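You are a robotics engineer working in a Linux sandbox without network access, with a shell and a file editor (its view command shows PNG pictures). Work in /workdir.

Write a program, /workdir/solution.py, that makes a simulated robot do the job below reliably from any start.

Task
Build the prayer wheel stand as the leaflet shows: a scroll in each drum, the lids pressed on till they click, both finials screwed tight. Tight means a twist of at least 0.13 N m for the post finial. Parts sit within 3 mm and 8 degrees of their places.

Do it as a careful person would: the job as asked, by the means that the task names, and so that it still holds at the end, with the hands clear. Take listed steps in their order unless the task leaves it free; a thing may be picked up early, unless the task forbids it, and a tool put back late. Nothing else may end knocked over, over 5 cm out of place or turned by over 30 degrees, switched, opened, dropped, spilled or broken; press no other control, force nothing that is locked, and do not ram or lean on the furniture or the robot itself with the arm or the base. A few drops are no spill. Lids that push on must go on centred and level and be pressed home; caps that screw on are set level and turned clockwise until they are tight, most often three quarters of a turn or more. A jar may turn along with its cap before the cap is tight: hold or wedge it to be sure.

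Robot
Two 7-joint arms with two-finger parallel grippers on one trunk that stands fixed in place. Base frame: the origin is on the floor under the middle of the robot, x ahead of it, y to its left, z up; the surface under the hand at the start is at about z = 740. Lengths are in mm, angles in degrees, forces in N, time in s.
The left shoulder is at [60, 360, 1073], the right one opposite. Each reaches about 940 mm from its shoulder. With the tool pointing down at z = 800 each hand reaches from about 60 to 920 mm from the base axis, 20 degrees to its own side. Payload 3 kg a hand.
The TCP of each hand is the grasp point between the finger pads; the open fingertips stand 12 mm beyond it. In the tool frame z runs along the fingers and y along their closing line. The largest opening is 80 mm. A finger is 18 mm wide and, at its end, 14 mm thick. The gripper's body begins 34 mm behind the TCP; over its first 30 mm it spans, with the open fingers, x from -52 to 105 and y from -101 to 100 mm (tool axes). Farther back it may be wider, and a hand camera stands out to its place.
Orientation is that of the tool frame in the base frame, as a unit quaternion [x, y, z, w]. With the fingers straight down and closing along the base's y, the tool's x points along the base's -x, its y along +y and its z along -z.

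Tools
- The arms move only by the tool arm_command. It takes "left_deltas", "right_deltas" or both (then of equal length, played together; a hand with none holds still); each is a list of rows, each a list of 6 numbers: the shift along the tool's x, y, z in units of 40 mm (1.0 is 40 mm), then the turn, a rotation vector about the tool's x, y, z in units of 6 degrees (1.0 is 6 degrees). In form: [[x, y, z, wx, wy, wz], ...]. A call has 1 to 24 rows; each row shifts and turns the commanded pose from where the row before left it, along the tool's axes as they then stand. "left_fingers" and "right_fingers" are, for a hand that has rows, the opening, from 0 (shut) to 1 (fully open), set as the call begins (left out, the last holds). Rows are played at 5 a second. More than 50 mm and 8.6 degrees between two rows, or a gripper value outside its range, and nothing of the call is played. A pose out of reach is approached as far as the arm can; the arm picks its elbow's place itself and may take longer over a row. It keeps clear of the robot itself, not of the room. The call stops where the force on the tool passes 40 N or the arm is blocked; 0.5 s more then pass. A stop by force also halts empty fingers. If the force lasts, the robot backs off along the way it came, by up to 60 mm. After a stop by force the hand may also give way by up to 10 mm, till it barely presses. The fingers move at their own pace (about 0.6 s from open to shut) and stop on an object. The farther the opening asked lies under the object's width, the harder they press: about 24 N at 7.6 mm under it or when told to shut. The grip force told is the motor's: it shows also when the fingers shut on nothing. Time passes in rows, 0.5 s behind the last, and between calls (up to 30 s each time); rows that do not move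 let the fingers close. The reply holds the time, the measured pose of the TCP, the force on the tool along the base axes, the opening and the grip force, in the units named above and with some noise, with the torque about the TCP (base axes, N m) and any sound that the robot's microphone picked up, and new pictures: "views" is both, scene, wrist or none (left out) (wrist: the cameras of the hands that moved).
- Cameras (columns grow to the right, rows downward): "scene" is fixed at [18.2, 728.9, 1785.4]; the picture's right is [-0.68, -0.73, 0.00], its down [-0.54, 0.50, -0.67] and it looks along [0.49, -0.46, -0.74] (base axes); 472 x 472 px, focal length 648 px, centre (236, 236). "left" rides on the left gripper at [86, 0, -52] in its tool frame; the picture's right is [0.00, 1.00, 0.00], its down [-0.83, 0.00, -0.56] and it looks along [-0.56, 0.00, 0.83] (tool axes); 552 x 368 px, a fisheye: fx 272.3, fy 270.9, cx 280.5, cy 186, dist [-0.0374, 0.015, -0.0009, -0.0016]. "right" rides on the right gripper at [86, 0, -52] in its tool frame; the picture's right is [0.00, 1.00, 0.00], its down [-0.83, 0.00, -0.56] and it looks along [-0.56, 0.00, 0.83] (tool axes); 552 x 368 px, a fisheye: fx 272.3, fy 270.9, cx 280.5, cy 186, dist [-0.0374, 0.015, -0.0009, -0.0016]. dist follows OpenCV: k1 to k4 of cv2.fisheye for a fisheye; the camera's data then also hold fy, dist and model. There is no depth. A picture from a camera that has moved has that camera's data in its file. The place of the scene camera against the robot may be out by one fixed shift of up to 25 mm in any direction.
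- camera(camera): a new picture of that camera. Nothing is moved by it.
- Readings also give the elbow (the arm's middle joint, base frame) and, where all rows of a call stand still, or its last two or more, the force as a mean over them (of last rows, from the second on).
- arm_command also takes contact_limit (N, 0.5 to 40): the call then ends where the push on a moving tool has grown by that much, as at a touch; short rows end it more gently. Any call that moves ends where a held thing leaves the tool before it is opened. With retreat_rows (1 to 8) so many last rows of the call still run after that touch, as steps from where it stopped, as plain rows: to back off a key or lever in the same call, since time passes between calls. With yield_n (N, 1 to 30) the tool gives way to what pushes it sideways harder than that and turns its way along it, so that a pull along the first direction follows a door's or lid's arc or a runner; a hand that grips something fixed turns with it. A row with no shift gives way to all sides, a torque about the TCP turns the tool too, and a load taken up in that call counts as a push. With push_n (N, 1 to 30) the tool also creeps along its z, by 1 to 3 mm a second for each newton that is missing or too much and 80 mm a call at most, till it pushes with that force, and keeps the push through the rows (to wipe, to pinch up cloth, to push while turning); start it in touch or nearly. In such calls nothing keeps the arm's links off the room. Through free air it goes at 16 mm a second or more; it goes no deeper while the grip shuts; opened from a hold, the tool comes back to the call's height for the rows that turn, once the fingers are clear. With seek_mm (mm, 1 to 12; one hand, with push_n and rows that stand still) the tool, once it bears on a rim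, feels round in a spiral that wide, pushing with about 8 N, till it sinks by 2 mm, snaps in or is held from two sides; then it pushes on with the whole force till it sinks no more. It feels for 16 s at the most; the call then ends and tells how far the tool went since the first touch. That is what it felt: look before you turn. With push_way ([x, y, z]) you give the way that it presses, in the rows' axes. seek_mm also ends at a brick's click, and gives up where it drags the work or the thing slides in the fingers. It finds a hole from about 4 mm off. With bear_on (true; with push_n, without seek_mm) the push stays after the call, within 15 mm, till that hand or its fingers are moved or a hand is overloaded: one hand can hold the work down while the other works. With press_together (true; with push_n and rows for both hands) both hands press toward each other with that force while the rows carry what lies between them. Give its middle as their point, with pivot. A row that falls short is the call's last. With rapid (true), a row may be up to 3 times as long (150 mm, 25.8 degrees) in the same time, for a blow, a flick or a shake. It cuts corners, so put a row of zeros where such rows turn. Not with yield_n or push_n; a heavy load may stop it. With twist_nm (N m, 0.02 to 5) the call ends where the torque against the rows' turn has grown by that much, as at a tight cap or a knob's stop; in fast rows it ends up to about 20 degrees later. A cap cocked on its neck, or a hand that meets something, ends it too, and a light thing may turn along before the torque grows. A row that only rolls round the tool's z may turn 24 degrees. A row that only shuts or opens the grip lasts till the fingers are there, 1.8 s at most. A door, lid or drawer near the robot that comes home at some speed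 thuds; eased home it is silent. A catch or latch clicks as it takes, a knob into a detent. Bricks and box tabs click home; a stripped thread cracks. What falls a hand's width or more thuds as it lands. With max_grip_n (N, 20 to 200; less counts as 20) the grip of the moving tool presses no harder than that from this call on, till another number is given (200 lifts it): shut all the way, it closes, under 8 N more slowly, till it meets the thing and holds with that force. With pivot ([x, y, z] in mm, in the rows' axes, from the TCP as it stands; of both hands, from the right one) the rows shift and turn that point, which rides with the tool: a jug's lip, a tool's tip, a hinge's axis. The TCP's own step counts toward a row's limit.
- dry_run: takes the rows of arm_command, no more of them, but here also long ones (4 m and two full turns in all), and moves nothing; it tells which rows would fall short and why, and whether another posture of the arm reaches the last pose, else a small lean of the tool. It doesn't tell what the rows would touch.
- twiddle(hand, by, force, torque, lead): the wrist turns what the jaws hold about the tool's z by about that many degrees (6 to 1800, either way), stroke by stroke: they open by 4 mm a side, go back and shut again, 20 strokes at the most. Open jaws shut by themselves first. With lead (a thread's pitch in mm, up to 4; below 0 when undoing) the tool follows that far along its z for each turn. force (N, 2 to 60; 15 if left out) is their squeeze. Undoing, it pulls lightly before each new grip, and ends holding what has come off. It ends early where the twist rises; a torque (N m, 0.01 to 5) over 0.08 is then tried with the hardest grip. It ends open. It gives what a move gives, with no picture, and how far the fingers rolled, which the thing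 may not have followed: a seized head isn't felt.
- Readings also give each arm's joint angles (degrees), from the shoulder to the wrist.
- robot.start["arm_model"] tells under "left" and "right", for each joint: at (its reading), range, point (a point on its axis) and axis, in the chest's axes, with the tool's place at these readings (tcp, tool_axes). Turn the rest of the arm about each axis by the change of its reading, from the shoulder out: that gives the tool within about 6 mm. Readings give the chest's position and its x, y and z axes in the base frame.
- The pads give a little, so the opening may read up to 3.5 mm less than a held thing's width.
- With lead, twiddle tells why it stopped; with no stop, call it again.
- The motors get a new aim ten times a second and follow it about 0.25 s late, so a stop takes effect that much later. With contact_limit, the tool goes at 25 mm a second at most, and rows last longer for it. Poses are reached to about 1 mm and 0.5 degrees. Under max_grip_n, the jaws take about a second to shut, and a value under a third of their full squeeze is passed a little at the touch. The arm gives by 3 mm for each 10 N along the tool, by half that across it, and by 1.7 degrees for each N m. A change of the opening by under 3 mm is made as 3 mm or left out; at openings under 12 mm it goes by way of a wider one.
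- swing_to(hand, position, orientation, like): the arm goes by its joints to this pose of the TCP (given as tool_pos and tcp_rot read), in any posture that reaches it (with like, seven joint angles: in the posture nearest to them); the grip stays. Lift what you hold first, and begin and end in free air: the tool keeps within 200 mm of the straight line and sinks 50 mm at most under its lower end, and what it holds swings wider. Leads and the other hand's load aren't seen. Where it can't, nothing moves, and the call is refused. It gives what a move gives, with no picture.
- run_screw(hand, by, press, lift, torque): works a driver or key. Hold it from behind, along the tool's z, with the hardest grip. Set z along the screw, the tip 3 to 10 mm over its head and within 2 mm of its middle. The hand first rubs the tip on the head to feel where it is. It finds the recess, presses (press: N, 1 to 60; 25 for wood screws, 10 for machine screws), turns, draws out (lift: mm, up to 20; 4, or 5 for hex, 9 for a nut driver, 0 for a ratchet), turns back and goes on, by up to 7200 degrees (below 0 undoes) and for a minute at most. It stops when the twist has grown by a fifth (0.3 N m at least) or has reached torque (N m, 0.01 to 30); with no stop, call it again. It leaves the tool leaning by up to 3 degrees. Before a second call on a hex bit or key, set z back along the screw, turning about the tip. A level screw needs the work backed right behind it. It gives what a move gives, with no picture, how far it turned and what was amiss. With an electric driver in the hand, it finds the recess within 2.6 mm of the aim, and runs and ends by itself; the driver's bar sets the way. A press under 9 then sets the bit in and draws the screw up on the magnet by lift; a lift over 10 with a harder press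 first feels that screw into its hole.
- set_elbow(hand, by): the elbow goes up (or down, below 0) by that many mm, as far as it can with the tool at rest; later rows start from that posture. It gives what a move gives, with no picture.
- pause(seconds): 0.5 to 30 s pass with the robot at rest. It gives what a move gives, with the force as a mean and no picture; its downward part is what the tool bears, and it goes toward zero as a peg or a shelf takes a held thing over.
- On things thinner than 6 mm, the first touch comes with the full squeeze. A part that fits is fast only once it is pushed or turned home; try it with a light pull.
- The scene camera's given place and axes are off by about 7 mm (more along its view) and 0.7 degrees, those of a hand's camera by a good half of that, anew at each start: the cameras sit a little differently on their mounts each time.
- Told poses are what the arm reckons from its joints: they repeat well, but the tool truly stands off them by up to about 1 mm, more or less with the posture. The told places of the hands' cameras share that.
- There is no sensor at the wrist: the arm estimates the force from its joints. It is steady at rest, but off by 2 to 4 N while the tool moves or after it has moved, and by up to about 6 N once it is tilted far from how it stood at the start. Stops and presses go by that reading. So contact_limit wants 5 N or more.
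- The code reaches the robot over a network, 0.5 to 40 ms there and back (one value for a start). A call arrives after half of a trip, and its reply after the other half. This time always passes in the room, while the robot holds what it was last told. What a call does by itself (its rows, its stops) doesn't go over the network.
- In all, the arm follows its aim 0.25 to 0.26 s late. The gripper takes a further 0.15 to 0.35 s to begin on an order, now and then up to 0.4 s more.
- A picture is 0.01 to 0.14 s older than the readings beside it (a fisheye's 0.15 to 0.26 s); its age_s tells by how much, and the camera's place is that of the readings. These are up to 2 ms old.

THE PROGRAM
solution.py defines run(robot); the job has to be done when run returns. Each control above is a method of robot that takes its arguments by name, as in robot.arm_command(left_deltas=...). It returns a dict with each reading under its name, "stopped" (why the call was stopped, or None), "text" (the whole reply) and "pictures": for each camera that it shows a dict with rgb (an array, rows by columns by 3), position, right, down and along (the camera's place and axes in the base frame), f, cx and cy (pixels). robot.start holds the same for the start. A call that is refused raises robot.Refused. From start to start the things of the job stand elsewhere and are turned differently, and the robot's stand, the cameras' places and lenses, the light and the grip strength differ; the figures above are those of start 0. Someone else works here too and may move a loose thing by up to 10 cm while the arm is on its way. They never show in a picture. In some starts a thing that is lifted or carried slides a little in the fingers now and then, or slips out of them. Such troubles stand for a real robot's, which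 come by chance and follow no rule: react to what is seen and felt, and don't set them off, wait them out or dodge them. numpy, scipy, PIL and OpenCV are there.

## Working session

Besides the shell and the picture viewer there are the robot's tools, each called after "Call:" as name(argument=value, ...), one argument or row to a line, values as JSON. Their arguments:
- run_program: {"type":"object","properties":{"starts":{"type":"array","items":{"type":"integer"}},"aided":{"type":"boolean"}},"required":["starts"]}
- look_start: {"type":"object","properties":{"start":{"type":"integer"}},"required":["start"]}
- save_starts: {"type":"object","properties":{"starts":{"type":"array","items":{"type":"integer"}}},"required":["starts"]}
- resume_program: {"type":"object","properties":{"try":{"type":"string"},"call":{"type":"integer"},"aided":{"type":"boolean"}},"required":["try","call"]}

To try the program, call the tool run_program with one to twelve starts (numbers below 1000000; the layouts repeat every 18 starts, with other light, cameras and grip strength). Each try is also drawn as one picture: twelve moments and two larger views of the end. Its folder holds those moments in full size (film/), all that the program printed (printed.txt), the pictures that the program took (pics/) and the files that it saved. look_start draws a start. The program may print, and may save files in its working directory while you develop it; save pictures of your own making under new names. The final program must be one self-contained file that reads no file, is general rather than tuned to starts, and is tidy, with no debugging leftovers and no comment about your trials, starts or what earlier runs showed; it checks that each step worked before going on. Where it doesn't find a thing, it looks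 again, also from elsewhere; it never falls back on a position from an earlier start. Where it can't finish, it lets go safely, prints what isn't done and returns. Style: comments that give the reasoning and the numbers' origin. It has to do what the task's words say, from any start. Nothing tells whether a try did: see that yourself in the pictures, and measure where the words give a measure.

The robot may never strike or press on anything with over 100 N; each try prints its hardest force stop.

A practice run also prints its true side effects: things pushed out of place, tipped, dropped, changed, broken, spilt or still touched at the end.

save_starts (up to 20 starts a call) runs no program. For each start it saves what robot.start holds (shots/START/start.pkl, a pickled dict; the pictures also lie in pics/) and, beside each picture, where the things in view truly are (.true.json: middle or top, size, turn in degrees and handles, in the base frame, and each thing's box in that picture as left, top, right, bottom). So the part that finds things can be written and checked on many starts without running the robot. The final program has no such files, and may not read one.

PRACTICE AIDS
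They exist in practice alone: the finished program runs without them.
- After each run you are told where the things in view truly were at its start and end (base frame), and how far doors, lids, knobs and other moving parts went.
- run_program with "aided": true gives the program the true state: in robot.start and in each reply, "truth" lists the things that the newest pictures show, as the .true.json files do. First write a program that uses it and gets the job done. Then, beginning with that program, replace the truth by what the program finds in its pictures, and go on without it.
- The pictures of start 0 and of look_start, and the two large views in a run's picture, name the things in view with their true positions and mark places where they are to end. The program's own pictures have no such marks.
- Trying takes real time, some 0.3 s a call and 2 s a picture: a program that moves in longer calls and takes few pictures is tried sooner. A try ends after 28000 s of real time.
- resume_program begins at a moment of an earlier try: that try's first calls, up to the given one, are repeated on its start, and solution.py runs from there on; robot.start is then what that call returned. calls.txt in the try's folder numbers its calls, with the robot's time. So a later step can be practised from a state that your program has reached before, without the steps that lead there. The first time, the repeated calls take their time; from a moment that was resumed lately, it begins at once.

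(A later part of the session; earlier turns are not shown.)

```bash
cd /workdir; ls src dev; wc -l src/*; cat src/10_motion.py
```

```text
dev:
base.py
cal.py
collect.py
lay2.py
layouts.py
leaf.png
lib.py
m.png
m0.png
m1.png
mech.py
mont.py
mounts.pkl
r1.py
r2.py
r3.py
r4.py
r5.py
scenes0.png
scenes1.png
t1.py
t10.py
t11.py
t12.py
t13.py
t14.py
t15.py
t2.py
t3.py
t4.py
t5.py
t6.py
t7.py
t8.py
t9.py

src:
10_motion.py
20_view.py
25_shapes.py
30_parts.py
40_plan.py
50_find.py
  134 src/10_motion.py
  168 src/20_view.py
  119 src/25_shapes.py
   95 src/30_parts.py
   63 src/40_plan.py
  160 src/50_find.py
  739 total
"""Builds the prayer wheel stand of the leaflet with two arms and their hand cameras.

Lengths are in mm, angles in degrees, forces in N. A pose is [x, y, z, yaw, lean, roll].
"""
from dataclasses import dataclass
from functools import cached_property, reduce
from itertools import combinations, islice, product

import cv2
import numpy as np
from scipy.optimize import least_squares
from scipy.spatial.transform import Rotation

UP = np.array([0.0, 0.0, 1.0])
FINGERS_DOWN = np.diag([-1.0, 1.0, -1.0])
# Corners of a finger's tip and shank, y counted from the pad's face, as one hand sees the other.
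FINGER_BLOCKS = [np.array([[x, y, z] for z, half, *faces in levels for x in (-half, half) for y in faces], float)
                 for levels in (((12, 9.5, -0.5, 14), (-7, 10, -0.5, 14)), ((-7, 10, 6, 14), (-22, 11, 13, 25)),
                                ((-22, 11, 13, 25), (-36, 11, 12, 27)))]


class Trouble(Exception):
    """A step did not work; the caller may look again and repeat it."""


def turn(axis, angle):
    return Rotation.from_euler(axis, angle, degrees=True).as_matrix()


def wrap(angle, period=360.0):
    return (angle + period / 2) % period - period / 2


def heading(angle):
    return np.array([np.cos(np.radians(angle)), np.sin(np.radians(angle)), 0.0])


def bearing(vector):
    return np.degrees(np.arctan2(vector[1], vector[0]))


def axes_of(pose):
    return turn("ZYX", [pose[3], -pose[4], pose[5]])


def tool_axes(pose):
    """Yaw 0 has the camera on the robot's side; a lean over 0 lowers the camera."""
    return axes_of(pose) @ FINGERS_DOWN


def make_pose(point, yaw, lean=0.0, roll=0.0):
    return np.array([*point, yaw, lean, roll], float)


def box(*spans):
    return np.stack(np.meshgrid(*spans, indexing="ij"), -1).astype(float)


def at_height(pose, z):
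    return np.r_[pose[:2], z, pose[3:]]


class Hand:
    """One arm. It keeps the commanded pose, because rows count from that, not from the reading."""

    def __init__(self, robot, name):
        self.robot, self.name = robot, name
        self.side = 1 if name == "left" else -1
        self.shoulder = np.array([60.0, 360.0 * self.side, 1073.0])
        self.mount = np.zeros(6)  # how the camera truly sits against its told place
        self.aim = np.zeros(6)
        self.note(robot.start)
        self.aim = self.pose.copy()

    def note(self, reply):
        self.reply = reply
        self.axes = Rotation.from_quat(reply[self.name + "_tcp_rot"]).as_matrix()
        yaw, pitch, roll = Rotation.from_matrix(self.axes @ FINGERS_DOWN).as_euler("ZYX", degrees=True)
        yaw = self.aim[3] + wrap(yaw - self.aim[3])
        self.pose = make_pose(reply[self.name + "_tool_pos"], yaw, -pitch, roll)
        self.force = np.array(reply[self.name + "_force"], float)
        self.opening = reply[self.name + "_opening"]
        self.joints = np.array(reply[self.name + "_joint angles"], float)

    def rows(self, path, step, swing):
        """Rows along straight legs through the poses of the path, and the pose after each row."""
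        rows, poses, last = [], [], self.aim
        for goal in path:
            leg, start = goal - last, last
            count = int(np.ceil(max(np.linalg.norm(leg[:3]) / step, np.abs(leg[3:]).sum() / swing, 1)))
            for i in range(1, count + 1):
                pose, axes = start + leg * i / count, tool_axes(last)
                spin = Rotation.from_matrix(axes.T @ tool_axes(pose)).as_rotvec(degrees=True)
                rows.append(np.r_[axes.T @ (pose - last)[:3] / 40, spin / 6].tolist())
                poses.append(pose)
                last = pose
        return rows, poses

    def play(self, path, step=40.0, opening=None, rest=0, **options):
        """Plays the path; tells whether it ran to its end without a stop."""
        rows, poses = self.rows(list(path) + [path[-1]] * rest, step, 8.0)
        if opening is not None:
            options[self.name + "_fingers"] = opening / 80
        for i in range(0, len(rows), 24):
            reply = self.robot.arm_command(**{self.name + "_deltas": rows[i:i + 24]}, **options)
            self.aim = poses[:i + 24][-1].copy()
            self.note(reply)
            if reply["stopped"]:
                self.aim = self.pose.copy()
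                return False
        return True

    def move(self, *path, **options):
        """A move through free air that has to arrive."""
        for _ in range(3):
            if not self.play(path, **options):
                raise Trouble(f"the {self.name} hand was stopped: {self.reply['stopped']}")
            miss = self.pose - self.aim
            if np.linalg.norm(miss[:3]) < 1.6 and np.abs(miss[3:]).max() < 0.7:
                # The arm lands round its aim at random, so a share of each miss cures any drift.
                self.aim += 0.2 * miss
                return
            self.aim, path = self.pose.copy(), path[-1:]
        if np.linalg.norm(miss[:3]) > 3 or np.abs(miss[3:]).max() > 1.5:
            raise Trouble(f"the {self.name} hand does not get there")

    def fingers(self, opening):
        """Sets the opening; the order takes up to 0.75 s to begin and 0.6 s to run."""
        self.play([self.aim], opening=opening, rest=6)

    def look(self):
        """A picture at rest: the fisheye's pictures are up to 0.26 s older than the readings."""
        self.play([self.aim], rest=1, views="wrist")
        return View(self.reply["pictures"][self.name], self.mount, self.pose, self.opening)
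```

```bash
cd /workdir; cat src/20_view.py src/25_shapes.py
```

```text
# ---------------------------------------------------------------- pictures

class View:
    """A hand camera's picture, with the pose and the opening of the hand that took it."""

    def __init__(self, picture, mount, pose, opening):
        self.picture, self.pose, self.opening = picture, pose, opening
        self.rgb = np.asarray(picture["rgb"], np.float32)
        self.focal = np.array([picture["f"], picture["fy"]])
        self.centre = np.array([picture["cx"], picture["cy"]])
        self.lens = np.r_[np.array(picture["dist"])[::-1], 1.0]
        self.remount(mount)

    def remount(self, mount):
        """Corrects the told camera by a shift and a turn, both in its own axes."""
        told = np.array([self.picture[key] for key in ("right", "down", "along")], float)
        self.origin = np.array(self.picture["position"], float) + mount[:3] @ told
        self.axes = Rotation.from_rotvec(mount[3:6], degrees=True).as_matrix().T @ told

    def project(self, points):
        local = (points - self.origin) @ self.axes.T
        radius = np.hypot(local[..., 0], local[..., 1])
        angle = np.minimum(np.arctan2(radius, local[..., 2]), 1.5)
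        scale = angle * np.polyval(self.lens, angle ** 2) / np.maximum(radius, 1e-9)
        return self.centre + self.focal * local[..., :2] * scale[..., None]

    def cast(self, pixels, z):
        """Where the rays of these pixels meet the level z."""
        flat = (pixels - self.centre) / self.focal
        bent = np.maximum(np.linalg.norm(flat, axis=-1), 1e-9)
        angle = bent
        for _ in range(6):
            angle = bent / np.polyval(self.lens, angle ** 2)
        rays = np.concatenate([flat * (np.sin(angle) / bent)[..., None], np.cos(angle)[..., None]], -1) @ self.axes
        return self.origin + rays * ((z - self.origin[2]) / np.minimum(rays[..., 2], -1e-3))[..., None]

    def coarseness(self, points):
        """The length that a pixel covers on a level surface at these points."""
        rays = self.origin - points
        return (rays ** 2).sum(-1) / np.maximum(rays[..., 2], 1) / self.focal[0]

    @cached_property
    def clear(self):
        """The pixels that show the room: inside the lens's circle, off the frame and the gripper."""
        v, u = np.indices(self.rgb.shape[:2])
        du, dv = u - self.centre[0], v - self.centre[1]
        hidden = np.uint8((np.hypot(du, dv) > 274) | (dv > 180 - (du / 42) ** 2) | (u * v == 0) | (u == u.max()))
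        for side in (1, -1):
            for corners in FINGER_BLOCKS:
                corners = (corners + [0, self.opening / 2, 0]) * [1, side, 1]
                outline = cv2.convexHull(np.float32(self.project(self.pose[:3] + corners @ tool_axes(self.pose).T)))
                cv2.fillConvexPoly(hidden, np.int32(np.round(outline)), 1)
        return np.float32(cv2.dilate(hidden, np.ones((5, 5))) == 0)

    @cached_property
    def smooth(self):
        return blur(self.rgb, 0.7)

    @cached_property
    def contrast(self):
        """Products of the colour slopes (xx, xy, yy), levelled so that all clear edges count alike; in three blurs."""
        dv, du = np.gradient(self.smooth, axis=(0, 1))
        products = np.dstack([(du * du).sum(2), (du * dv).sum(2), (dv * dv).sum(2)])
        power = products[..., 0] + products[..., 2]
        products *= (self.clear / (0.5 * power + 0.5 * blur(power, 1.5) + 40))[..., None]
        return [products, blur(products, 1.2), blur(products, 2.5)]

    @cached_property
    def tone(self):
        """Logs of red/green, green/blue and brightness, each counted from the table's wood.

        The wood is the commonest colour near (0.25, 0.42), so it takes out cast and exposure."""
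        logs = np.log(self.smooth + 6)
        tone = logs @ np.float32([[1, 0, 0.3], [-1, 1, 0.5], [0, -1, 0.2]])
        shown = tone[::3, ::3][self.clear[::3, ::3] > 0]
        wood = np.array([0.25, 0.42, 5.0])
        for window in (0.25, 0.15, 0.08, 0.08):
            near = shown[np.abs(shown - wood)[:, :2].max(1) < window]
            wood = np.median(near, axis=0) if len(near) else wood
        return tone - np.float32(wood)

    @cached_property
    def colours(self):
        """Masks of the kit's colours; the bounds lie midway between their measured tones."""
        red, yellow, light = self.tone.transpose(2, 0, 1)
        masks = {"wood": (np.abs(red) < 0.08) & (np.abs(yellow) < 0.12),
                 "white": (red < -0.11) & (yellow < -0.12) & (light > -0.6),
                 "lacquer": (red > -0.06) & (yellow < -0.1),
                 "gold": (red > -0.35) & (red < 0.42) & (yellow > 0.15),
                 "copper": (red > 0.3) & (yellow > -0.08)}
        return {name: np.float32(mask) for name, mask in masks.items()}


def read(image, pixels):
    """The image's values at a table of pixels, and 0 outside it."""
    return cv2.remap(image, np.float32(pixels), None, cv2.INTER_LINEAR)


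def blur(image, sigma):
    return cv2.GaussianBlur(image, (0, 0), sigma)


def level_grid(low, high, step, z):
    x, y = np.meshgrid(np.arange(low[0], high[0], step), np.arange(low[1], high[1], step), indexing="ij")
    return np.dstack([x, y, np.full(x.shape, z)])


def wood_grain(view, grid):
    """The grain of the bare table on a level grid, and where the view shows it sharply."""
    bare = np.uint8((np.abs(view.tone[..., :2]) < [0.09, 0.13]).all(2))
    bare = cv2.erode(cv2.morphologyEx(bare, cv2.MORPH_CLOSE, np.ones((3, 3))), np.ones((5, 5))) * view.clear
    pixels = view.project(grid)
    known = np.float32((read(bare, pixels) > 0.99) & (view.coarseness(grid) < 1.9))
    shade = read(np.log(view.rgb.mean(2) + 4), pixels) * known
    fine, broad = (blur(shade, sigma) / (blur(known, sigma) + 1e-3) for sigma in (1, 4))
    return (fine - broad) * known, known


def match_patch(first, second, cell, half, span):
    """The shift of a patch from one image to the other, and a weight that knows along which way it is sure."""
    def cut(image, size):
        return image[cell[0] - size:cell[0] + size, cell[1] - size:cell[1] + size]

    if min(cut(first[1], half).mean(), cut(second[1], half).mean()) < 0.97:
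        return None
    score = cv2.matchTemplate(cut(second[0], half + span), cut(first[0], half), cv2.TM_CCOEFF_NORMED)
    u, v = np.unravel_index(score.argmax(), score.shape)
    if score[u, v] < 0.6 or min(u, v) == 0 or max(u, v) == 2 * span:
        return None
    peak = score[u - 1:u + 2, v - 1:v + 2]
    mixed = (peak[2, 2] + peak[0, 0] - peak[0, 2] - peak[2, 0]) / 4
    bend = -np.array([[peak[:, 1] @ [1, -2, 1], mixed], [mixed, peak[1] @ [1, -2, 1]]])
    if np.linalg.eigvalsh(bend)[0] < 0.02:
        return None
    slope = np.array([peak[2, 1] - peak[0, 1], peak[1, 2] - peak[1, 0]]) / 2
    return np.linalg.solve(bend, slope) + [u - span, v - span], np.linalg.cholesky(bend / 0.1)


def calibrate(views):
    """The camera's true mount and the table's height: with them the grain agrees in all views."""
    values = np.r_[np.zeros(6), 740.0]
    middle = np.mean([view.cast(view.centre, 740.0) for view in views], axis=0)
    for half, span, slack in ((24, 14, 1.5), (16, 4, 0.4), (16, 3, 0.4)):
        grid = level_grid(middle - 240, middle + 240, 1.0, values[6])
        grains = [wood_grain(view, grid) for view in views]
        owners, pixels, weights = [], [], []
        for i, j in combinations(range(len(views)), 2):
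            for cell in product(range(40, 440, 32), repeat=2):
                if found := match_patch(grains[i], grains[j], cell, half, span):
                    owners.append((i, j))
                    pixels.append((views[i].project(grid[cell]), views[j].project(grid[cell] + [*found[0], 0])))
                    weights.append(found[1])
        if len(owners) < 40:
            raise Trouble("too little of the table's grain is seen")
        owners, pixels = np.array(owners), np.array(pixels)

        def misses(values):
            spots = np.zeros(pixels.shape)
            for i, view in enumerate(views):
                view.remount(values)
                spots[owners == i] = view.cast(pixels[owners == i], values[6])[:, :2]
            return np.einsum("nij,ni->nj", weights, spots[:, 0] - spots[:, 1]).ravel()

        values = least_squares(misses, values, loss="cauchy", f_scale=slack).x
        misses(values)
    return values[:6], values[6]


# ---------------------------------------------------------------- fitting shapes to pictures

class Turned:
    """A solid turned about z from a profile of (height, radius); rims are its visible circles."""

    def __init__(self, profile, rims):
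        self.profile, self.rims = np.array(profile, float), rims

    def contains(self, points):
        radius = np.interp(points[..., 2], *self.profile.T, left=0, right=0)
        return np.hypot(points[..., 0], points[..., 1]) < radius - 0.5

    def curves(self, eye):
        for height, radius in self.rims:
            angles = np.linspace(0, 2 * np.pi, int(14 + 2 * radius))
            yield np.c_[radius * np.cos(angles), radius * np.sin(angles), np.full(len(angles), height)]
        # Each cone of the profile ends, as seen, along the two lines where the rays graze it.
        for low, high in zip(self.profile, self.profile[1:]):
            rise, flare = high - low
            cosine = (low[1] - flare / max(rise, 1e-3) * (low[0] - eye[2])) / np.hypot(*eye[:2])
            if abs(cosine) < 1:
                height, radius = np.linspace(low, high, int(2 + np.hypot(rise, flare) / 3)).T
                for angle in np.arctan2(eye[1], eye[0]) + np.arccos(cosine) * np.array([-1, 1]):
                    yield np.c_[radius * np.cos(angle), radius * np.sin(angle), height]


class Slab:
    """A box that stands on the origin."""

    def __init__(self, length, width, height):
        self.corners = box((-length / 2, length / 2), (-width / 2, width / 2), (0, height))

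    def contains(self, points):
        return ((points > self.corners[0, 0, 0] + 0.5) & (points < self.corners[1, 1, 1] - 0.5)).all(-1)

    def curves(self, eye):
        for axis in range(3):
            for start, end in np.moveaxis(self.corners, axis, 2).reshape(4, 2, 3):
                yield np.linspace(start, end, int(3 + np.linalg.norm(end - start) / 5))


def placed(model, pose):
    """A model is a list of (shape, offset); this gives each shape's origin and axes in the room."""
    axes = axes_of(pose)
    return [(shape, pose[:3] + axes @ offset, axes) for shape, offset in model]


def visible_edges(view, model, pose, screens):
    """Points on the model's edges that the view shows, and the edges' normals in the picture."""
    solids = placed(model, pose)
    ends = np.hstack([np.stack([curve[:-1], curve[1:]]) @ axes.T + origin for shape, origin, axes in solids
                      for curve in shape.curves((view.origin - origin) @ axes)])
    points, (first, second) = ends.mean(0), view.project(ends)
    shown = read(view.clear, (first + second)[None] / 2)[0] > 0.99
    points, along = points[shown], (second - first)[shown]
    rays = view.origin - points
    shares = np.minimum(np.geomspace(1, 240, 36) / np.linalg.norm(rays, axis=1)[:, None], 1)
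    walk = points[:, None] + shares[..., None] * rays[:, None]
    shown = np.ones(len(points), bool)
    for shape, origin, axes in solids + list(screens):
        shown &= ~shape.contains((walk - origin) @ axes).any(1)
    normals = along[:, ::-1] * [1, -1] / np.maximum(np.linalg.norm(along, axis=1), 1e-6)[:, None]
    return points[shown], normals[shown]


def sample_edges(views, model, pose, ways, screens):
    """Per view: the edge points' pixels, their normals, and how far a step of each way shifts them."""
    for view in views:
        points, normals = visible_edges(view, model, pose, screens)
        if len(points) > 5:
            pixels, local = view.project(points), (points - pose[:3]) @ axes_of(pose)
            moved = np.array([view.project(near[:3] + local @ axes_of(near).T) for near in pose + ways / 10])
            yield view, pixels, normals, 10 * (moved - pixels).transpose(1, 0, 2)


def search(views, model, pose, ways, screens=()):
    """The pose, within one step of each way, whose edges lie on the most contrast; and that score."""
    samples = [(view, *(values[::len(values) // 200 + 1] for values in rest))
               for view, *rest in sample_edges(views, model, pose, ways, screens)]
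    if not samples:
        return pose, 0.0
    leaders, dice = np.zeros((1, len(ways))), np.random.default_rng(0)
    for size, level in ((1, 2), (0.35, 1), (0.15, 1), (0.05, 0)):
        steps = dice.choice(leaders, 100 * len(ways) ** 2)
        steps = np.clip(steps + size * dice.uniform(-1, 1, steps.shape), -1, 1)
        merits = []
        for view, pixels, normals, shifts in samples:
            products = read(view.contrast[level], pixels[:, None] + steps @ shifts)
            merits.append((products @ (normals[:, [0, 0, 1]] * normals[:, [0, 1, 1]] * [1, 2, 1])[..., None])[..., 0])
        scores = np.vstack(merits).mean(0)
        leaders = steps[np.argsort(-scores)[:25]]
    return pose + leaders[0] @ ways, scores.max()


def refine(views, model, pose, ways, screens=()):
    """Least squares on the nearest edges; gives the pose and the share of its edges that were found."""
    offsets, share = np.arange(-4, 4.1, 0.5), 0.0
    for slack in (1.5, 0.8, 0.6):
        slopes, contrasts = [], []
        for view, pixels, normals, shifts in sample_edges(views, model, pose, ways, screens):
            line = pixels[:, None] + offsets[:, None] * normals[:, None]
            before, after = (read(view.smooth, line + side * normals[:, None]) for side in (-0.7, 0.7))
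            contrasts.append(np.linalg.norm(after - before, axis=2) * read(view.clear, line))
            slopes.append((shifts @ normals[..., None])[..., 0])
        if not slopes:
            break
        slopes, contrasts = np.vstack(slopes), np.vstack(contrasts)
        peak = 1 + (contrasts * np.exp(-offsets ** 2 / 12))[:, 1:-1].argmax(1)
        left, top, right = (contrasts[np.arange(len(peak)), peak + i] for i in (-1, 0, 1))
        misses = offsets[peak] + 0.25 * np.clip((right - left) / np.maximum(2 * top - left - right, 1e-3), -2, 2)

        def residuals(step):
            return np.r_[np.sqrt(top / (top + 12)) * (slopes @ step - misses), 0.5 * step]

        step = least_squares(residuals, np.zeros(len(ways)), loss="cauchy", f_scale=slack).x
        pose, share = pose + step @ ways, np.mean((top > 6) & (np.abs(slopes @ step - misses) < 1.2))
    return pose, share
```

```bash
cd /workdir; cat src/30_parts.py src/40_plan.py
```

```text
# ---------------------------------------------------------------- the kit

@dataclass(eq=False)
class Kind:
    """A kind of part. Heights count from its foot; all sizes were measured on the kit by camera."""
    name: str
    model: list
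    size: tuple  # half length, half width, height
    face: tuple  # what shows it from above: colour, height, and the gap to where that colour has ended
    tips: float  # height of the fingertips in a grip from above
    width: float  # what the fingers close on
    seat: float  # height of its foot over the table in the finished stand
    pin: float  # height of the tip of the pin that it goes over
    rests: tuple = ()  # leans at which it can lie on its side

    @cached_property
    def hull(self):
        length, width, height = self.size
        return shell(box((-length, length), (-width, width), (0, height)), 12)

    @property
    def long(self):
        return self.size[0] > self.size[1]

    def foot_height(self, lean):
        """How high the foot's middle is when the part touches the table at this lean."""
        if self.long:
            return self.size[0] * abs(np.sin(np.radians(lean)))
        height, radius = self.model[0][0].profile.T
        return np.max(radius * abs(np.sin(np.radians(lean))) - height * np.cos(np.radians(lean)))


def turned(profile, rims, along=(0.0,)):
    return [(Turned(profile, rims), np.array([x, 0.0, 0.0])) for x in along]


AXLE_TIP, STUD_TIP, POST_TOP, BASE_TOP = 116.0, 129.5, 105.7, 21.0
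AXLES, POSTS = (-72.0, 0.0, 72.0), (-125.0, 125.0)  # along the base, left to right as the leaflet draws it
# The base's edges are rounded, so its outline is a little inside its 300 by 90 mm.
STAND = [(Slab(298.4, 88.5, 20.6), np.zeros(3))] + turned(
    [(22, 2.5), (115, 2.5), (AXLE_TIP, 1)], [(115.3, 2)], AXLES) + turned(
    [(22, 11), (30, 11), (33, 8.5), (60, 11), (88, 8), (98, 10.8), (POST_TOP, 10.8), (105.8, 2.7), (STUD_TIP, 2.7)],
    [(POST_TOP, 10.8), (STUD_TIP, 2.7)], POSTS)

RING = Kind("ring", turned([(0, 10.6), (9, 10.7)], [(9, 10.7), (9, 3.1)]),
            (11, 11, 9), ("white", 9, 3), 1.5, 21, 22, AXLE_TIP)
DRUMS = tuple(Kind(colour + " drum", turned([(0, 26.4), (50, 26.4)], [(0, 26.5), (50, 26.5), (50, 23.4)]),
                   (26.5, 26.5, 50), ("copper", 49, 4), 33, 53, 31, AXLE_TIP, (90,))
              for colour in ("blue", "red", "green"))
SCROLL = Kind("scroll", turned([(0, 19.7), (40, 19.7)], [(0, 19.7), (40, 19.7), (40, 3.9)]),
              (20, 20, 40), ("white", 40, 3), 25, 39, 35, AXLE_TIP, (90,))
LID = Kind("lid", turned([(0, 22.5), (5.5, 22.5), (5.6, 27), (7.8, 27), (14.5, 8.8), (25.4, 8.8)],
                         [(7.5, 27), (25.4, 8.6), (25.4, 3.5)]),
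           (27, 27, 25), ("gold", 9, 3), 15, 18, 76, AXLE_TIP)
BEAM = Kind("beam", [(Slab(294, 32, 14), np.zeros(3))] + turned([(0, 0)], [(14, 4)], AXLES + POSTS),
            (147, 16, 14), ("lacquer", 14, 3), 1.5, 32, POST_TOP, STUD_TIP)
FINIAL = Kind("finial", turned([(0, 12.3), (13.4, 13), (18.8, 6.4), (23.4, 9), (27.9, 4.2), (36.5, 0.8)],
                               [(0, 12.3), (13.4, 13), (23.4, 9)]),
              (13, 13, 36), ("gold", 12, 9), 2.5, 25, 119.7, STUD_TIP, (90, 112))

# The leaflet's steps 2 to 7: which part goes where along the base.
STEPS = ([(RING, at) for at in AXLES] + list(zip(DRUMS, AXLES)) + [(SCROLL, at) for at in AXLES]
         + [(LID, at) for at in AXLES] + [(BEAM, 0.0)] + [(FINIAL, at) for at in POSTS])


@dataclass(eq=False)
class Part:
    """A part and the pose of its foot."""
    kind: Kind
    pose: np.ndarray

    @property
    def lying(self):
        return abs(self.pose[4]) > 45

    def point(self, height):
        return self.pose[:3] + axes_of(self.pose)[:, 2] * height

    @property
    def middle(self):
        return self.point(self.kind.size[2] / 2)

    @property
    def hull(self):
        return self.pose[:3] + self.kind.hull @ axes_of(self.pose).T

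    @property
    def block(self):
        length, width, height = self.kind.size
        top = self.hull[:, 2].max()
        if self.lying or self.kind.long:
            return block(self.middle, top, 0, (height / 2 if self.lying else length, width), self.pose[3])
        return block(self.middle, top, width)


# ---------------------------------------------------------------- clearance and reach

def block(centre, top, radius, half=(0.0, 0.0), yaw=0.0):
    """An obstacle: an upright prism whose footprint is a box grown by a radius."""
    return np.array([centre[0], centre[1], *heading(yaw)[:2], *half, radius, top])


def gaps(points, blocks):
    """The distance of each point from each block."""
    x, y = (points[:, None, i] - blocks[:, i] for i in (0, 1))
    along = np.maximum(np.abs(x * blocks[:, 2] + y * blocks[:, 3]) - blocks[:, 4], 0)
    across = np.maximum(np.abs(y * blocks[:, 2] - x * blocks[:, 3]) - blocks[:, 5], 0)
    return np.hypot(np.maximum(np.hypot(along, across) - blocks[:, 6], 0),
                    np.maximum(points[:, None, 2] - blocks[:, 7], 0))


def shell(corners, spacing):
    """Points on the faces of a solid with eight corners."""
    corners = np.reshape(corners, (2, 2, 2, 3))
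    counts = [int(np.linalg.norm(np.diff(corners, axis=i), axis=-1).max() / spacing) + 2 for i in range(3)]
    weights = [np.linspace([1, 0], [0, 1], count) for count in counts]
    face = np.ones(counts, bool)
    face[1:-1, 1:-1, 1:-1] = False
    return np.einsum("ai,bj,ck,ijkd->abcd", *weights, corners)[face]


FINGER = np.vstack([shell(corners, 7) for corners in FINGER_BLOCKS])
# The gripper's body, its plug, its camera with the stick, and the flange, in the tool frame.
BODY = np.vstack([shell(box(*spans), 12) for spans in (
    ((-24, 24), (-102, 102), (-100, -34)), ((-52, -24), (-17, 17), (-80, -42)),
    ((72, 110), (-14, 14), (-82, -47)), ((24, 80), (-10, 10), (-100, -66)),
    ((-44, 44), (-44, 44), (-150, -105)), ((-28, 28), (-90, 90), (-150, -110)))])


def wrist(hand, pose):
    """The wrist's middle lies 207 mm behind the TCP and 88 mm aside, towards the shoulder (arm_model)."""
    along = tool_axes(pose)[:, 2]
    behind = pose[:3] - 207 * along
    aside = np.cross(along, np.cross(hand.shoulder - behind, along))
    return behind, behind + 88 * aside / np.linalg.norm(aside)


def strain(hand, pose):
    """Over 0 where the arm would be too long, too short or at the end of its last joint."""
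    length = np.linalg.norm(wrist(hand, pose)[1] - hand.shoulder)
    twist = hand.side * (pose[3] - bearing(pose[:3] - hand.shoulder))
    # Upper arm and forearm span 719 mm at most; the last joint runs from -209 to 119 degrees.
    return max(length - 704, 260 - length, twist - 100, -190 - twist)


def clearance(hand, pose, opening, blocks, table):
    """The least gap round the hand. The body's gaps count 6 mm less, as it should pass wider."""
    fingers = FINGER + [0, opening / 2, 0]
    behind, middle = wrist(hand, pose)
    forearm = middle + (hand.shoulder + 250 * UP - middle) * np.linspace(0, 0.4, 5)[:, None]
    points = np.vstack([pose[:3] + np.vstack([fingers, fingers * [1, -1, 1], BODY]) @ tool_axes(pose).T,
                        behind, forearm])
    padding = np.repeat([0.0, 6.0, 70.0], [2 * len(FINGER), len(BODY), 6])
    over_table = (points[:, 2] - table - padding)[2 * len(FINGER):].min() + 12
    near = blocks[gaps(pose[None, :3], blocks)[0] < 330]
    return min((gaps(points, near) - padding[:, None]).min(initial=99.0), over_table)
```

```bash
cd /workdir; cat src/50_find.py; cat dev/lib.py; cat dev/t15.py
```

```text
# ---------------------------------------------------------------- finding things

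class TableMap:
    """Views laid over each other on levels above the table, in cells of 2 mm."""

    def __init__(self, views, table, low, high):
        self.views, self.table = views, table
        self.grid = level_grid(low, high, 2.0, table)
        self.wood, self.seen = self.colour("wood", 0)

    def colour(self, name, height):
        """The share of the views, the sharper ones counting more, that show this colour at each cell."""
        grid, total, weights = self.grid + height * UP, 0.0, 1e-6
        for view in self.views:
            pixels, coarseness = view.project(grid), view.coarseness(grid)
            weight = read(view.clear, pixels) * np.maximum(3.5 - coarseness, 0) ** 2 / coarseness
            total, weights = total + weight * read(view.colours[name], pixels), weights + weight
        return np.float32(total / weights), weights > 0.05

    def gaps(self, blocks):
        """Each cell's distance from the nearest of the blocks."""
        cells = (self.grid * [1, 1, 0]).reshape(-1, 3)
        return reduce(np.minimum, (gaps(cells, np.array([one]))[:, 0] for one in blocks),
                      np.full(len(cells), 999.0)).reshape(self.wood.shape)

    def match(self, image, half, radius, margin, yaws):
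        """For each cell: how well a footprint there is filled and bordered, and at which yaw."""
        span = 2 * int(np.hypot(*half) + radius + margin + 8) // 2 * 2
        cells = level_grid((-span // 2, -span // 2), (span // 2 + 1, span // 2 + 1), 2.0, 0.0)
        scores = []
        for yaw in yaws:
            gap = gaps(cells.reshape(-1, 3), block((0, 0), 0, radius, half, yaw)[None]).reshape(cells.shape[:2])
            inside, border = gap == 0, (gap > margin) & (gap < margin + 6)
            scores.append(cv2.filter2D(image, -1, inside / inside.sum() - border / border.sum()))
        return np.max(scores, axis=0), np.asarray(yaws)[np.argmax(scores, axis=0)]

    def peaks(self, scores, yaws, least, apart):
        """Yields the poses of the peaks, the best first."""
        scores = scores.copy()
        while scores.max() > least:
            cell = np.unravel_index(scores.argmax(), scores.shape)
            yield make_pose(self.grid[cell], yaws[cell])
            scores[np.linalg.norm(self.grid - self.grid[cell], axis=2) < apart] = 0

    def views_of(self, point, count=4):
        shown = [view for view in self.views if read(view.clear, view.project(point[None, None]))[0, 0] > 0]
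        return sorted(shown, key=lambda view: view.coarseness(point))[:count]

    def stand(self):
        scores, yaws = self.match(self.colour("lacquer", BASE_TOP)[0], (148, 43), 0, 4, range(-180, 0, 5))
        for pose in self.peaks(scores, yaws, 0.4, 100):
            pose, share = fit(self.views_of(pose[:3], 6), STAND, pose, ways(pose, 8, 8, 1.5, 4))
            if share > 0.35:
                # The leaflet draws the gold stripe in front, which tells the left end from the right.
                gold = self.colour("gold", BASE_TOP)[0]
                sides = [gold[self.gaps([block(pose[:3] + side * heading(pose[3] - 90), 0, 0, (135, 6), pose[3])]) == 0]
                         for side in (36, -36)]
                return pose + [0, 0, 0, 180 * (sides[1].sum() > sides[0].sum()), 0, 0]
        return None

    def leaflet(self):
        """The leaflet as a stair of blocks. It is 437 mm wide and leans back by 28 degrees."""
        paper = np.maximum(self.colour("white", 0)[0], self.colour("lacquer", 0)[0])
        scores, yaws = self.match(np.where(self.seen, paper / 2 + (1 - self.wood) / 2, 0.5),
                                  (40, 218), 0, 3, range(-24, 25, 3))
        scores *= np.roll(blur(self.wood, 10), 40, axis=0) > 0.4  # it has table before it, unlike the floor
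        for pose in self.peaks(scores, yaws, 0.3, 999):
            return [block(pose[:3] + (depth - 35) * heading(pose[3]), self.table + (depth + 10) / np.tan(np.radians(28)),
                          0, (5, 222), pose[3]) for depth in range(0, 150, 10)]
        return []

    def parts(self, kinds, blocks):
        """Up to one part for each of these kinds, outside the blocks."""
        found = []
        on_table = blur(self.wood, 20) > 0.25
        for sort in (BEAM,), DRUMS, (SCROLL,), (LID,), (FINIAL,), (RING,):  # large ones hide small ghosts
            wanted, kind = [kind for kind in kinds if kind in sort], sort[0]
            if not wanted:
                continue
            (length, width, _), (colour, height, margin) = kind.size, kind.face
            footprint = ((length, width), 0, margin, range(-180, 0, 4)) if kind.long else ((0, 0), width - 1, margin, [0])
            scores, yaws = self.match(self.colour(colour, height)[0], *footprint)
            scores *= on_table & (self.gaps(blocks + [part.block for part in found]) > 0.7 * width)
            for pose in islice(self.peaks(scores, yaws, 0.35, length + width), len(wanted) + 3):
                views = self.views_of(pose[:3])
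                part = identify(views, kind, pose)
                if part and sort is DRUMS:
                    part.kind = drum_colour(self.views, part)
                if part and part.kind in wanted:
                    wanted.remove(part.kind)
                    found.append(part)
                if not wanted:
                    break
        return found


def ways(pose, along, across, up, yaw=0.0, lean=0.0):
    """The steps that a fit may take from a pose; those of size 0 are left out."""
    steps = np.diag([along, across, up, yaw, lean, 0.0])
    steps[:, :3] = steps[:, :3] @ turn("z", pose[3]).T
    return steps[steps.any(axis=1)]


def fit(views, model, pose, steps, screens=()):
    return refine(views, model, search(views, model, pose, steps, screens)[0], steps, screens)


def resting(kind, middle, yaw, lean, table):
    pose = make_pose(at_height(middle, table + kind.foot_height(lean)), yaw, lean)
    pose[:2] -= axes_of(pose)[:2, 2] * 0.35 * kind.size[2]
    return pose


def identify(views, kind, spot):
    """The part that a blob of colour at this spot is. A finial shows the same blob however it lies."""
    poses = [spot]
    if kind is FINIAL:
        poses += [resting(kind, spot[:3], yaw, lean, spot[2]) for lean in kind.rests for yaw in range(0, 360, 30)]
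        poses = [max((search(views[:3], kind.model, pose, ways(pose, 6, 6, 0, 18 * (pose[4] > 0)))
                      for pose in poses), key=lambda result: result[1])[0]]
    return measure(views, Part(kind, poses[0]), 6)


def measure(views, part, span, screens=()):
    """The part fitted anew within that span of its pose, or None if the views don't show it there."""
    turning = 4 if part.kind.long else 2 * span if part.lying else 0
    pose, share = fit(views, part.kind.model, part.pose, ways(part.pose, span, span, 0.8, turning), screens)
    part = Part(part.kind, pose)
    return part if share > 0.3 and covered(views, part) > 0.55 else None


def covered(views, part):
    """The share of the part's face, or of its body if it lies, that has the colour it should have."""
    (length, width, _), (colour, height, _) = part.kind.size, part.kind.face
    angles = np.linspace(0, 2 * np.pi, 24)
    points = np.c_[0.7 * length * np.cos(angles), 0.7 * width * np.sin(angles), np.full(24, height)]
    points = (part.pose[:3] + points @ axes_of(part.pose).T)[None]
    shown = right = 1e-6
    for view in views:
        pixels = view.project(points)
        clear = read(view.clear, pixels)
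        shown, right = shown + clear.sum(), right + (clear * read(view.colours[colour], pixels)).sum()
    return right / shown


def drum_colour(views, drum):
    """Votes on the band round the drum's middle, where that faces a camera."""
    votes, axes = np.zeros(3), axes_of(drum.pose)
    normals = np.array([heading(angle) for angle in range(0, 360, 10) for _ in range(3)]) @ axes.T
    points = drum.pose[:3] + 26 * normals + np.resize([19, 25, 31], len(normals))[:, None] * axes[:, 2]
    for view in views:
        rays, pixels = view.origin - points, view.project(points[None])
        red, yellow, light = read(view.tone, pixels)[0].T
        facing = (rays * normals).sum(1) > 0.3 * np.linalg.norm(rays, axis=1)
        usable = facing & (read(view.clear, pixels)[0] > 0.99) & (view.coarseness(points) < 3) & (light < -0.4)
        votes += [(usable & band).sum() for band in
                  ((yellow < -0.2) & (red < 0.15), (yellow > 0.1) & (red > 0.4), (yellow > 0.15) & (red < -0.08))]
    return DRUMS[votes.argmax()] if votes.max() > 4 else None
import glob,pickle,sys,time,os
exec(''.join(open(f).read() for f in sorted(glob.glob('/workdir/src/[0-8]*.py'))))
np.set_printoptions(suppress=True,linewidth=160,precision=2)
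SETS={int(d.split('start')[1]):d for d in glob.glob('/workdir/runs/00[89]_start*')}
MOUNTS=pickle.load(open('/workdir/dev/mounts.pkl','rb')) if os.path.exists('/workdir/dev/mounts.pkl') else {}
KIND={'shell bearing ring':RING,'blue prayer drum':DRUMS[0],'red prayer drum':DRUMS[1],'green prayer drum':DRUMS[2],'mantra scroll':SCROLL,'drum lid':LID,'top beam':BEAM,'post finial':FINIAL}
def toview(l,mount):
    tag,h,pic,r=l
    A=Rotation.from_quat(r[h+'_tcp_rot']).as_matrix()
    y,p,ro=Rotation.from_matrix(A@FINGERS_DOWN).as_euler('ZYX',degrees=True)
    v=View(pic,mount,make_pose(r[h+'_tool_pos'],y,-p,ro),r[h+'_opening']); v.tag=tag; v.hand=h; v.truth=r.get('truth',[]); return v
def load(s,start=None):
    L=pickle.load(open((SETS[s] if isinstance(s,int) else '/workdir/runs/'+s)+'/log.pkl','rb'))
    start=s if isinstance(s,int) else int(s.split('start')[1])
    T={}
    for l in L:
        for t in l[3].get('truth',[]): T[(t['name'],tuple(t['centre']))]=t
    return [toview(l,MOUNTS.get((start,l[1]),np.zeros(7))) for l in L],list(T.values())
def sheet(ims,nc,name='dev/m.png'):
    ims=[np.clip(i,0,255).astype(np.uint8) for i in ims]
    ims=[np.dstack([i]*3) if i.ndim==2 else i for i in ims]
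    while len(ims)%nc: ims.append(ims[0]*0)
    cv2.imwrite('/workdir/'+name,np.vstack([np.hstack(ims[i:i+nc]) for i in range(0,len(ims),nc)])[...,::-1])
def overlay(v,model,pose,size=70,scale=5,screens=(),centre=None,draw=True):
    pts,n=visible_edges(v,model,pose,screens); px=v.project(pts)
    c=centre if centre is not None else ((px.max(0)+px.min(0))/2 if len(px) else v.centre)
    if size is None: size=max(20,(px.max(0)-px.min(0)).max()*0.62); scale=180/size
    N=int(round(2*size*scale)); M=np.array([[scale,0,N/2-c[0]*scale],[0,scale,N/2-c[1]*scale]])
    im=np.clip(cv2.warpAffine(v.rgb,M,(N,N),flags=cv2.INTER_CUBIC),0,255).astype(np.uint8)
    if draw:
        for p in px: cv2.circle(im,tuple(np.int32((M@[*p,1])*16)),18,(0,255,255),-1,cv2.LINE_AA,4)
    return im
O=np.zeros(3)
exec(open('/workdir/dev/lib.py').read())
for s in eval(sys.argv[1]):
    V,T=load(s); V=[v for v in V if v.tag=='survey']; t0=time.time()
    M=TableMap(V,740.3,(340,-560),(1060,840))
    st=M.stand(); lf=M.leaflet(); t1=time.time()
    P=M.parts([k for k,_ in STEPS],lf+[block(st,760,0,(150,45),st[3])])
    b=[t for t in T if 'base' in t['name']][0]; l=[t for t in T if 'leaf' in t['name']]
    print(s,'stand',(st-[*b['centre'][:2],740,-90,0,0])[:4],'leaf',lf[0][:2],round(bearing(lf[0][2:4])),[(t['centre'],t['yaw']) for t in l[:1]],'n',len(P),round(t1-t0,1),round(time.time()-t1,1))
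    out=[]
    for p in P:
        c=[t for t in T if KIND.get(t['name']) is p.kind]; t=min(c,key=lambda t:np.linalg.norm(t['centre']-p.middle)); e=np.linalg.norm((t['centre']-p.middle)[:2])
        out.append(f'{p.kind.name[:3]} {e:.1f}'+(f'({wrap(p.pose[3]+180-t["yaw"]):.0f},{p.pose[4]:.0f})' if p.kind is FINIAL else f'({wrap(p.pose[3]-t["yaw"],180):.1f})' if p.kind is BEAM else ''))
    print('   ',' '.join(out))
```

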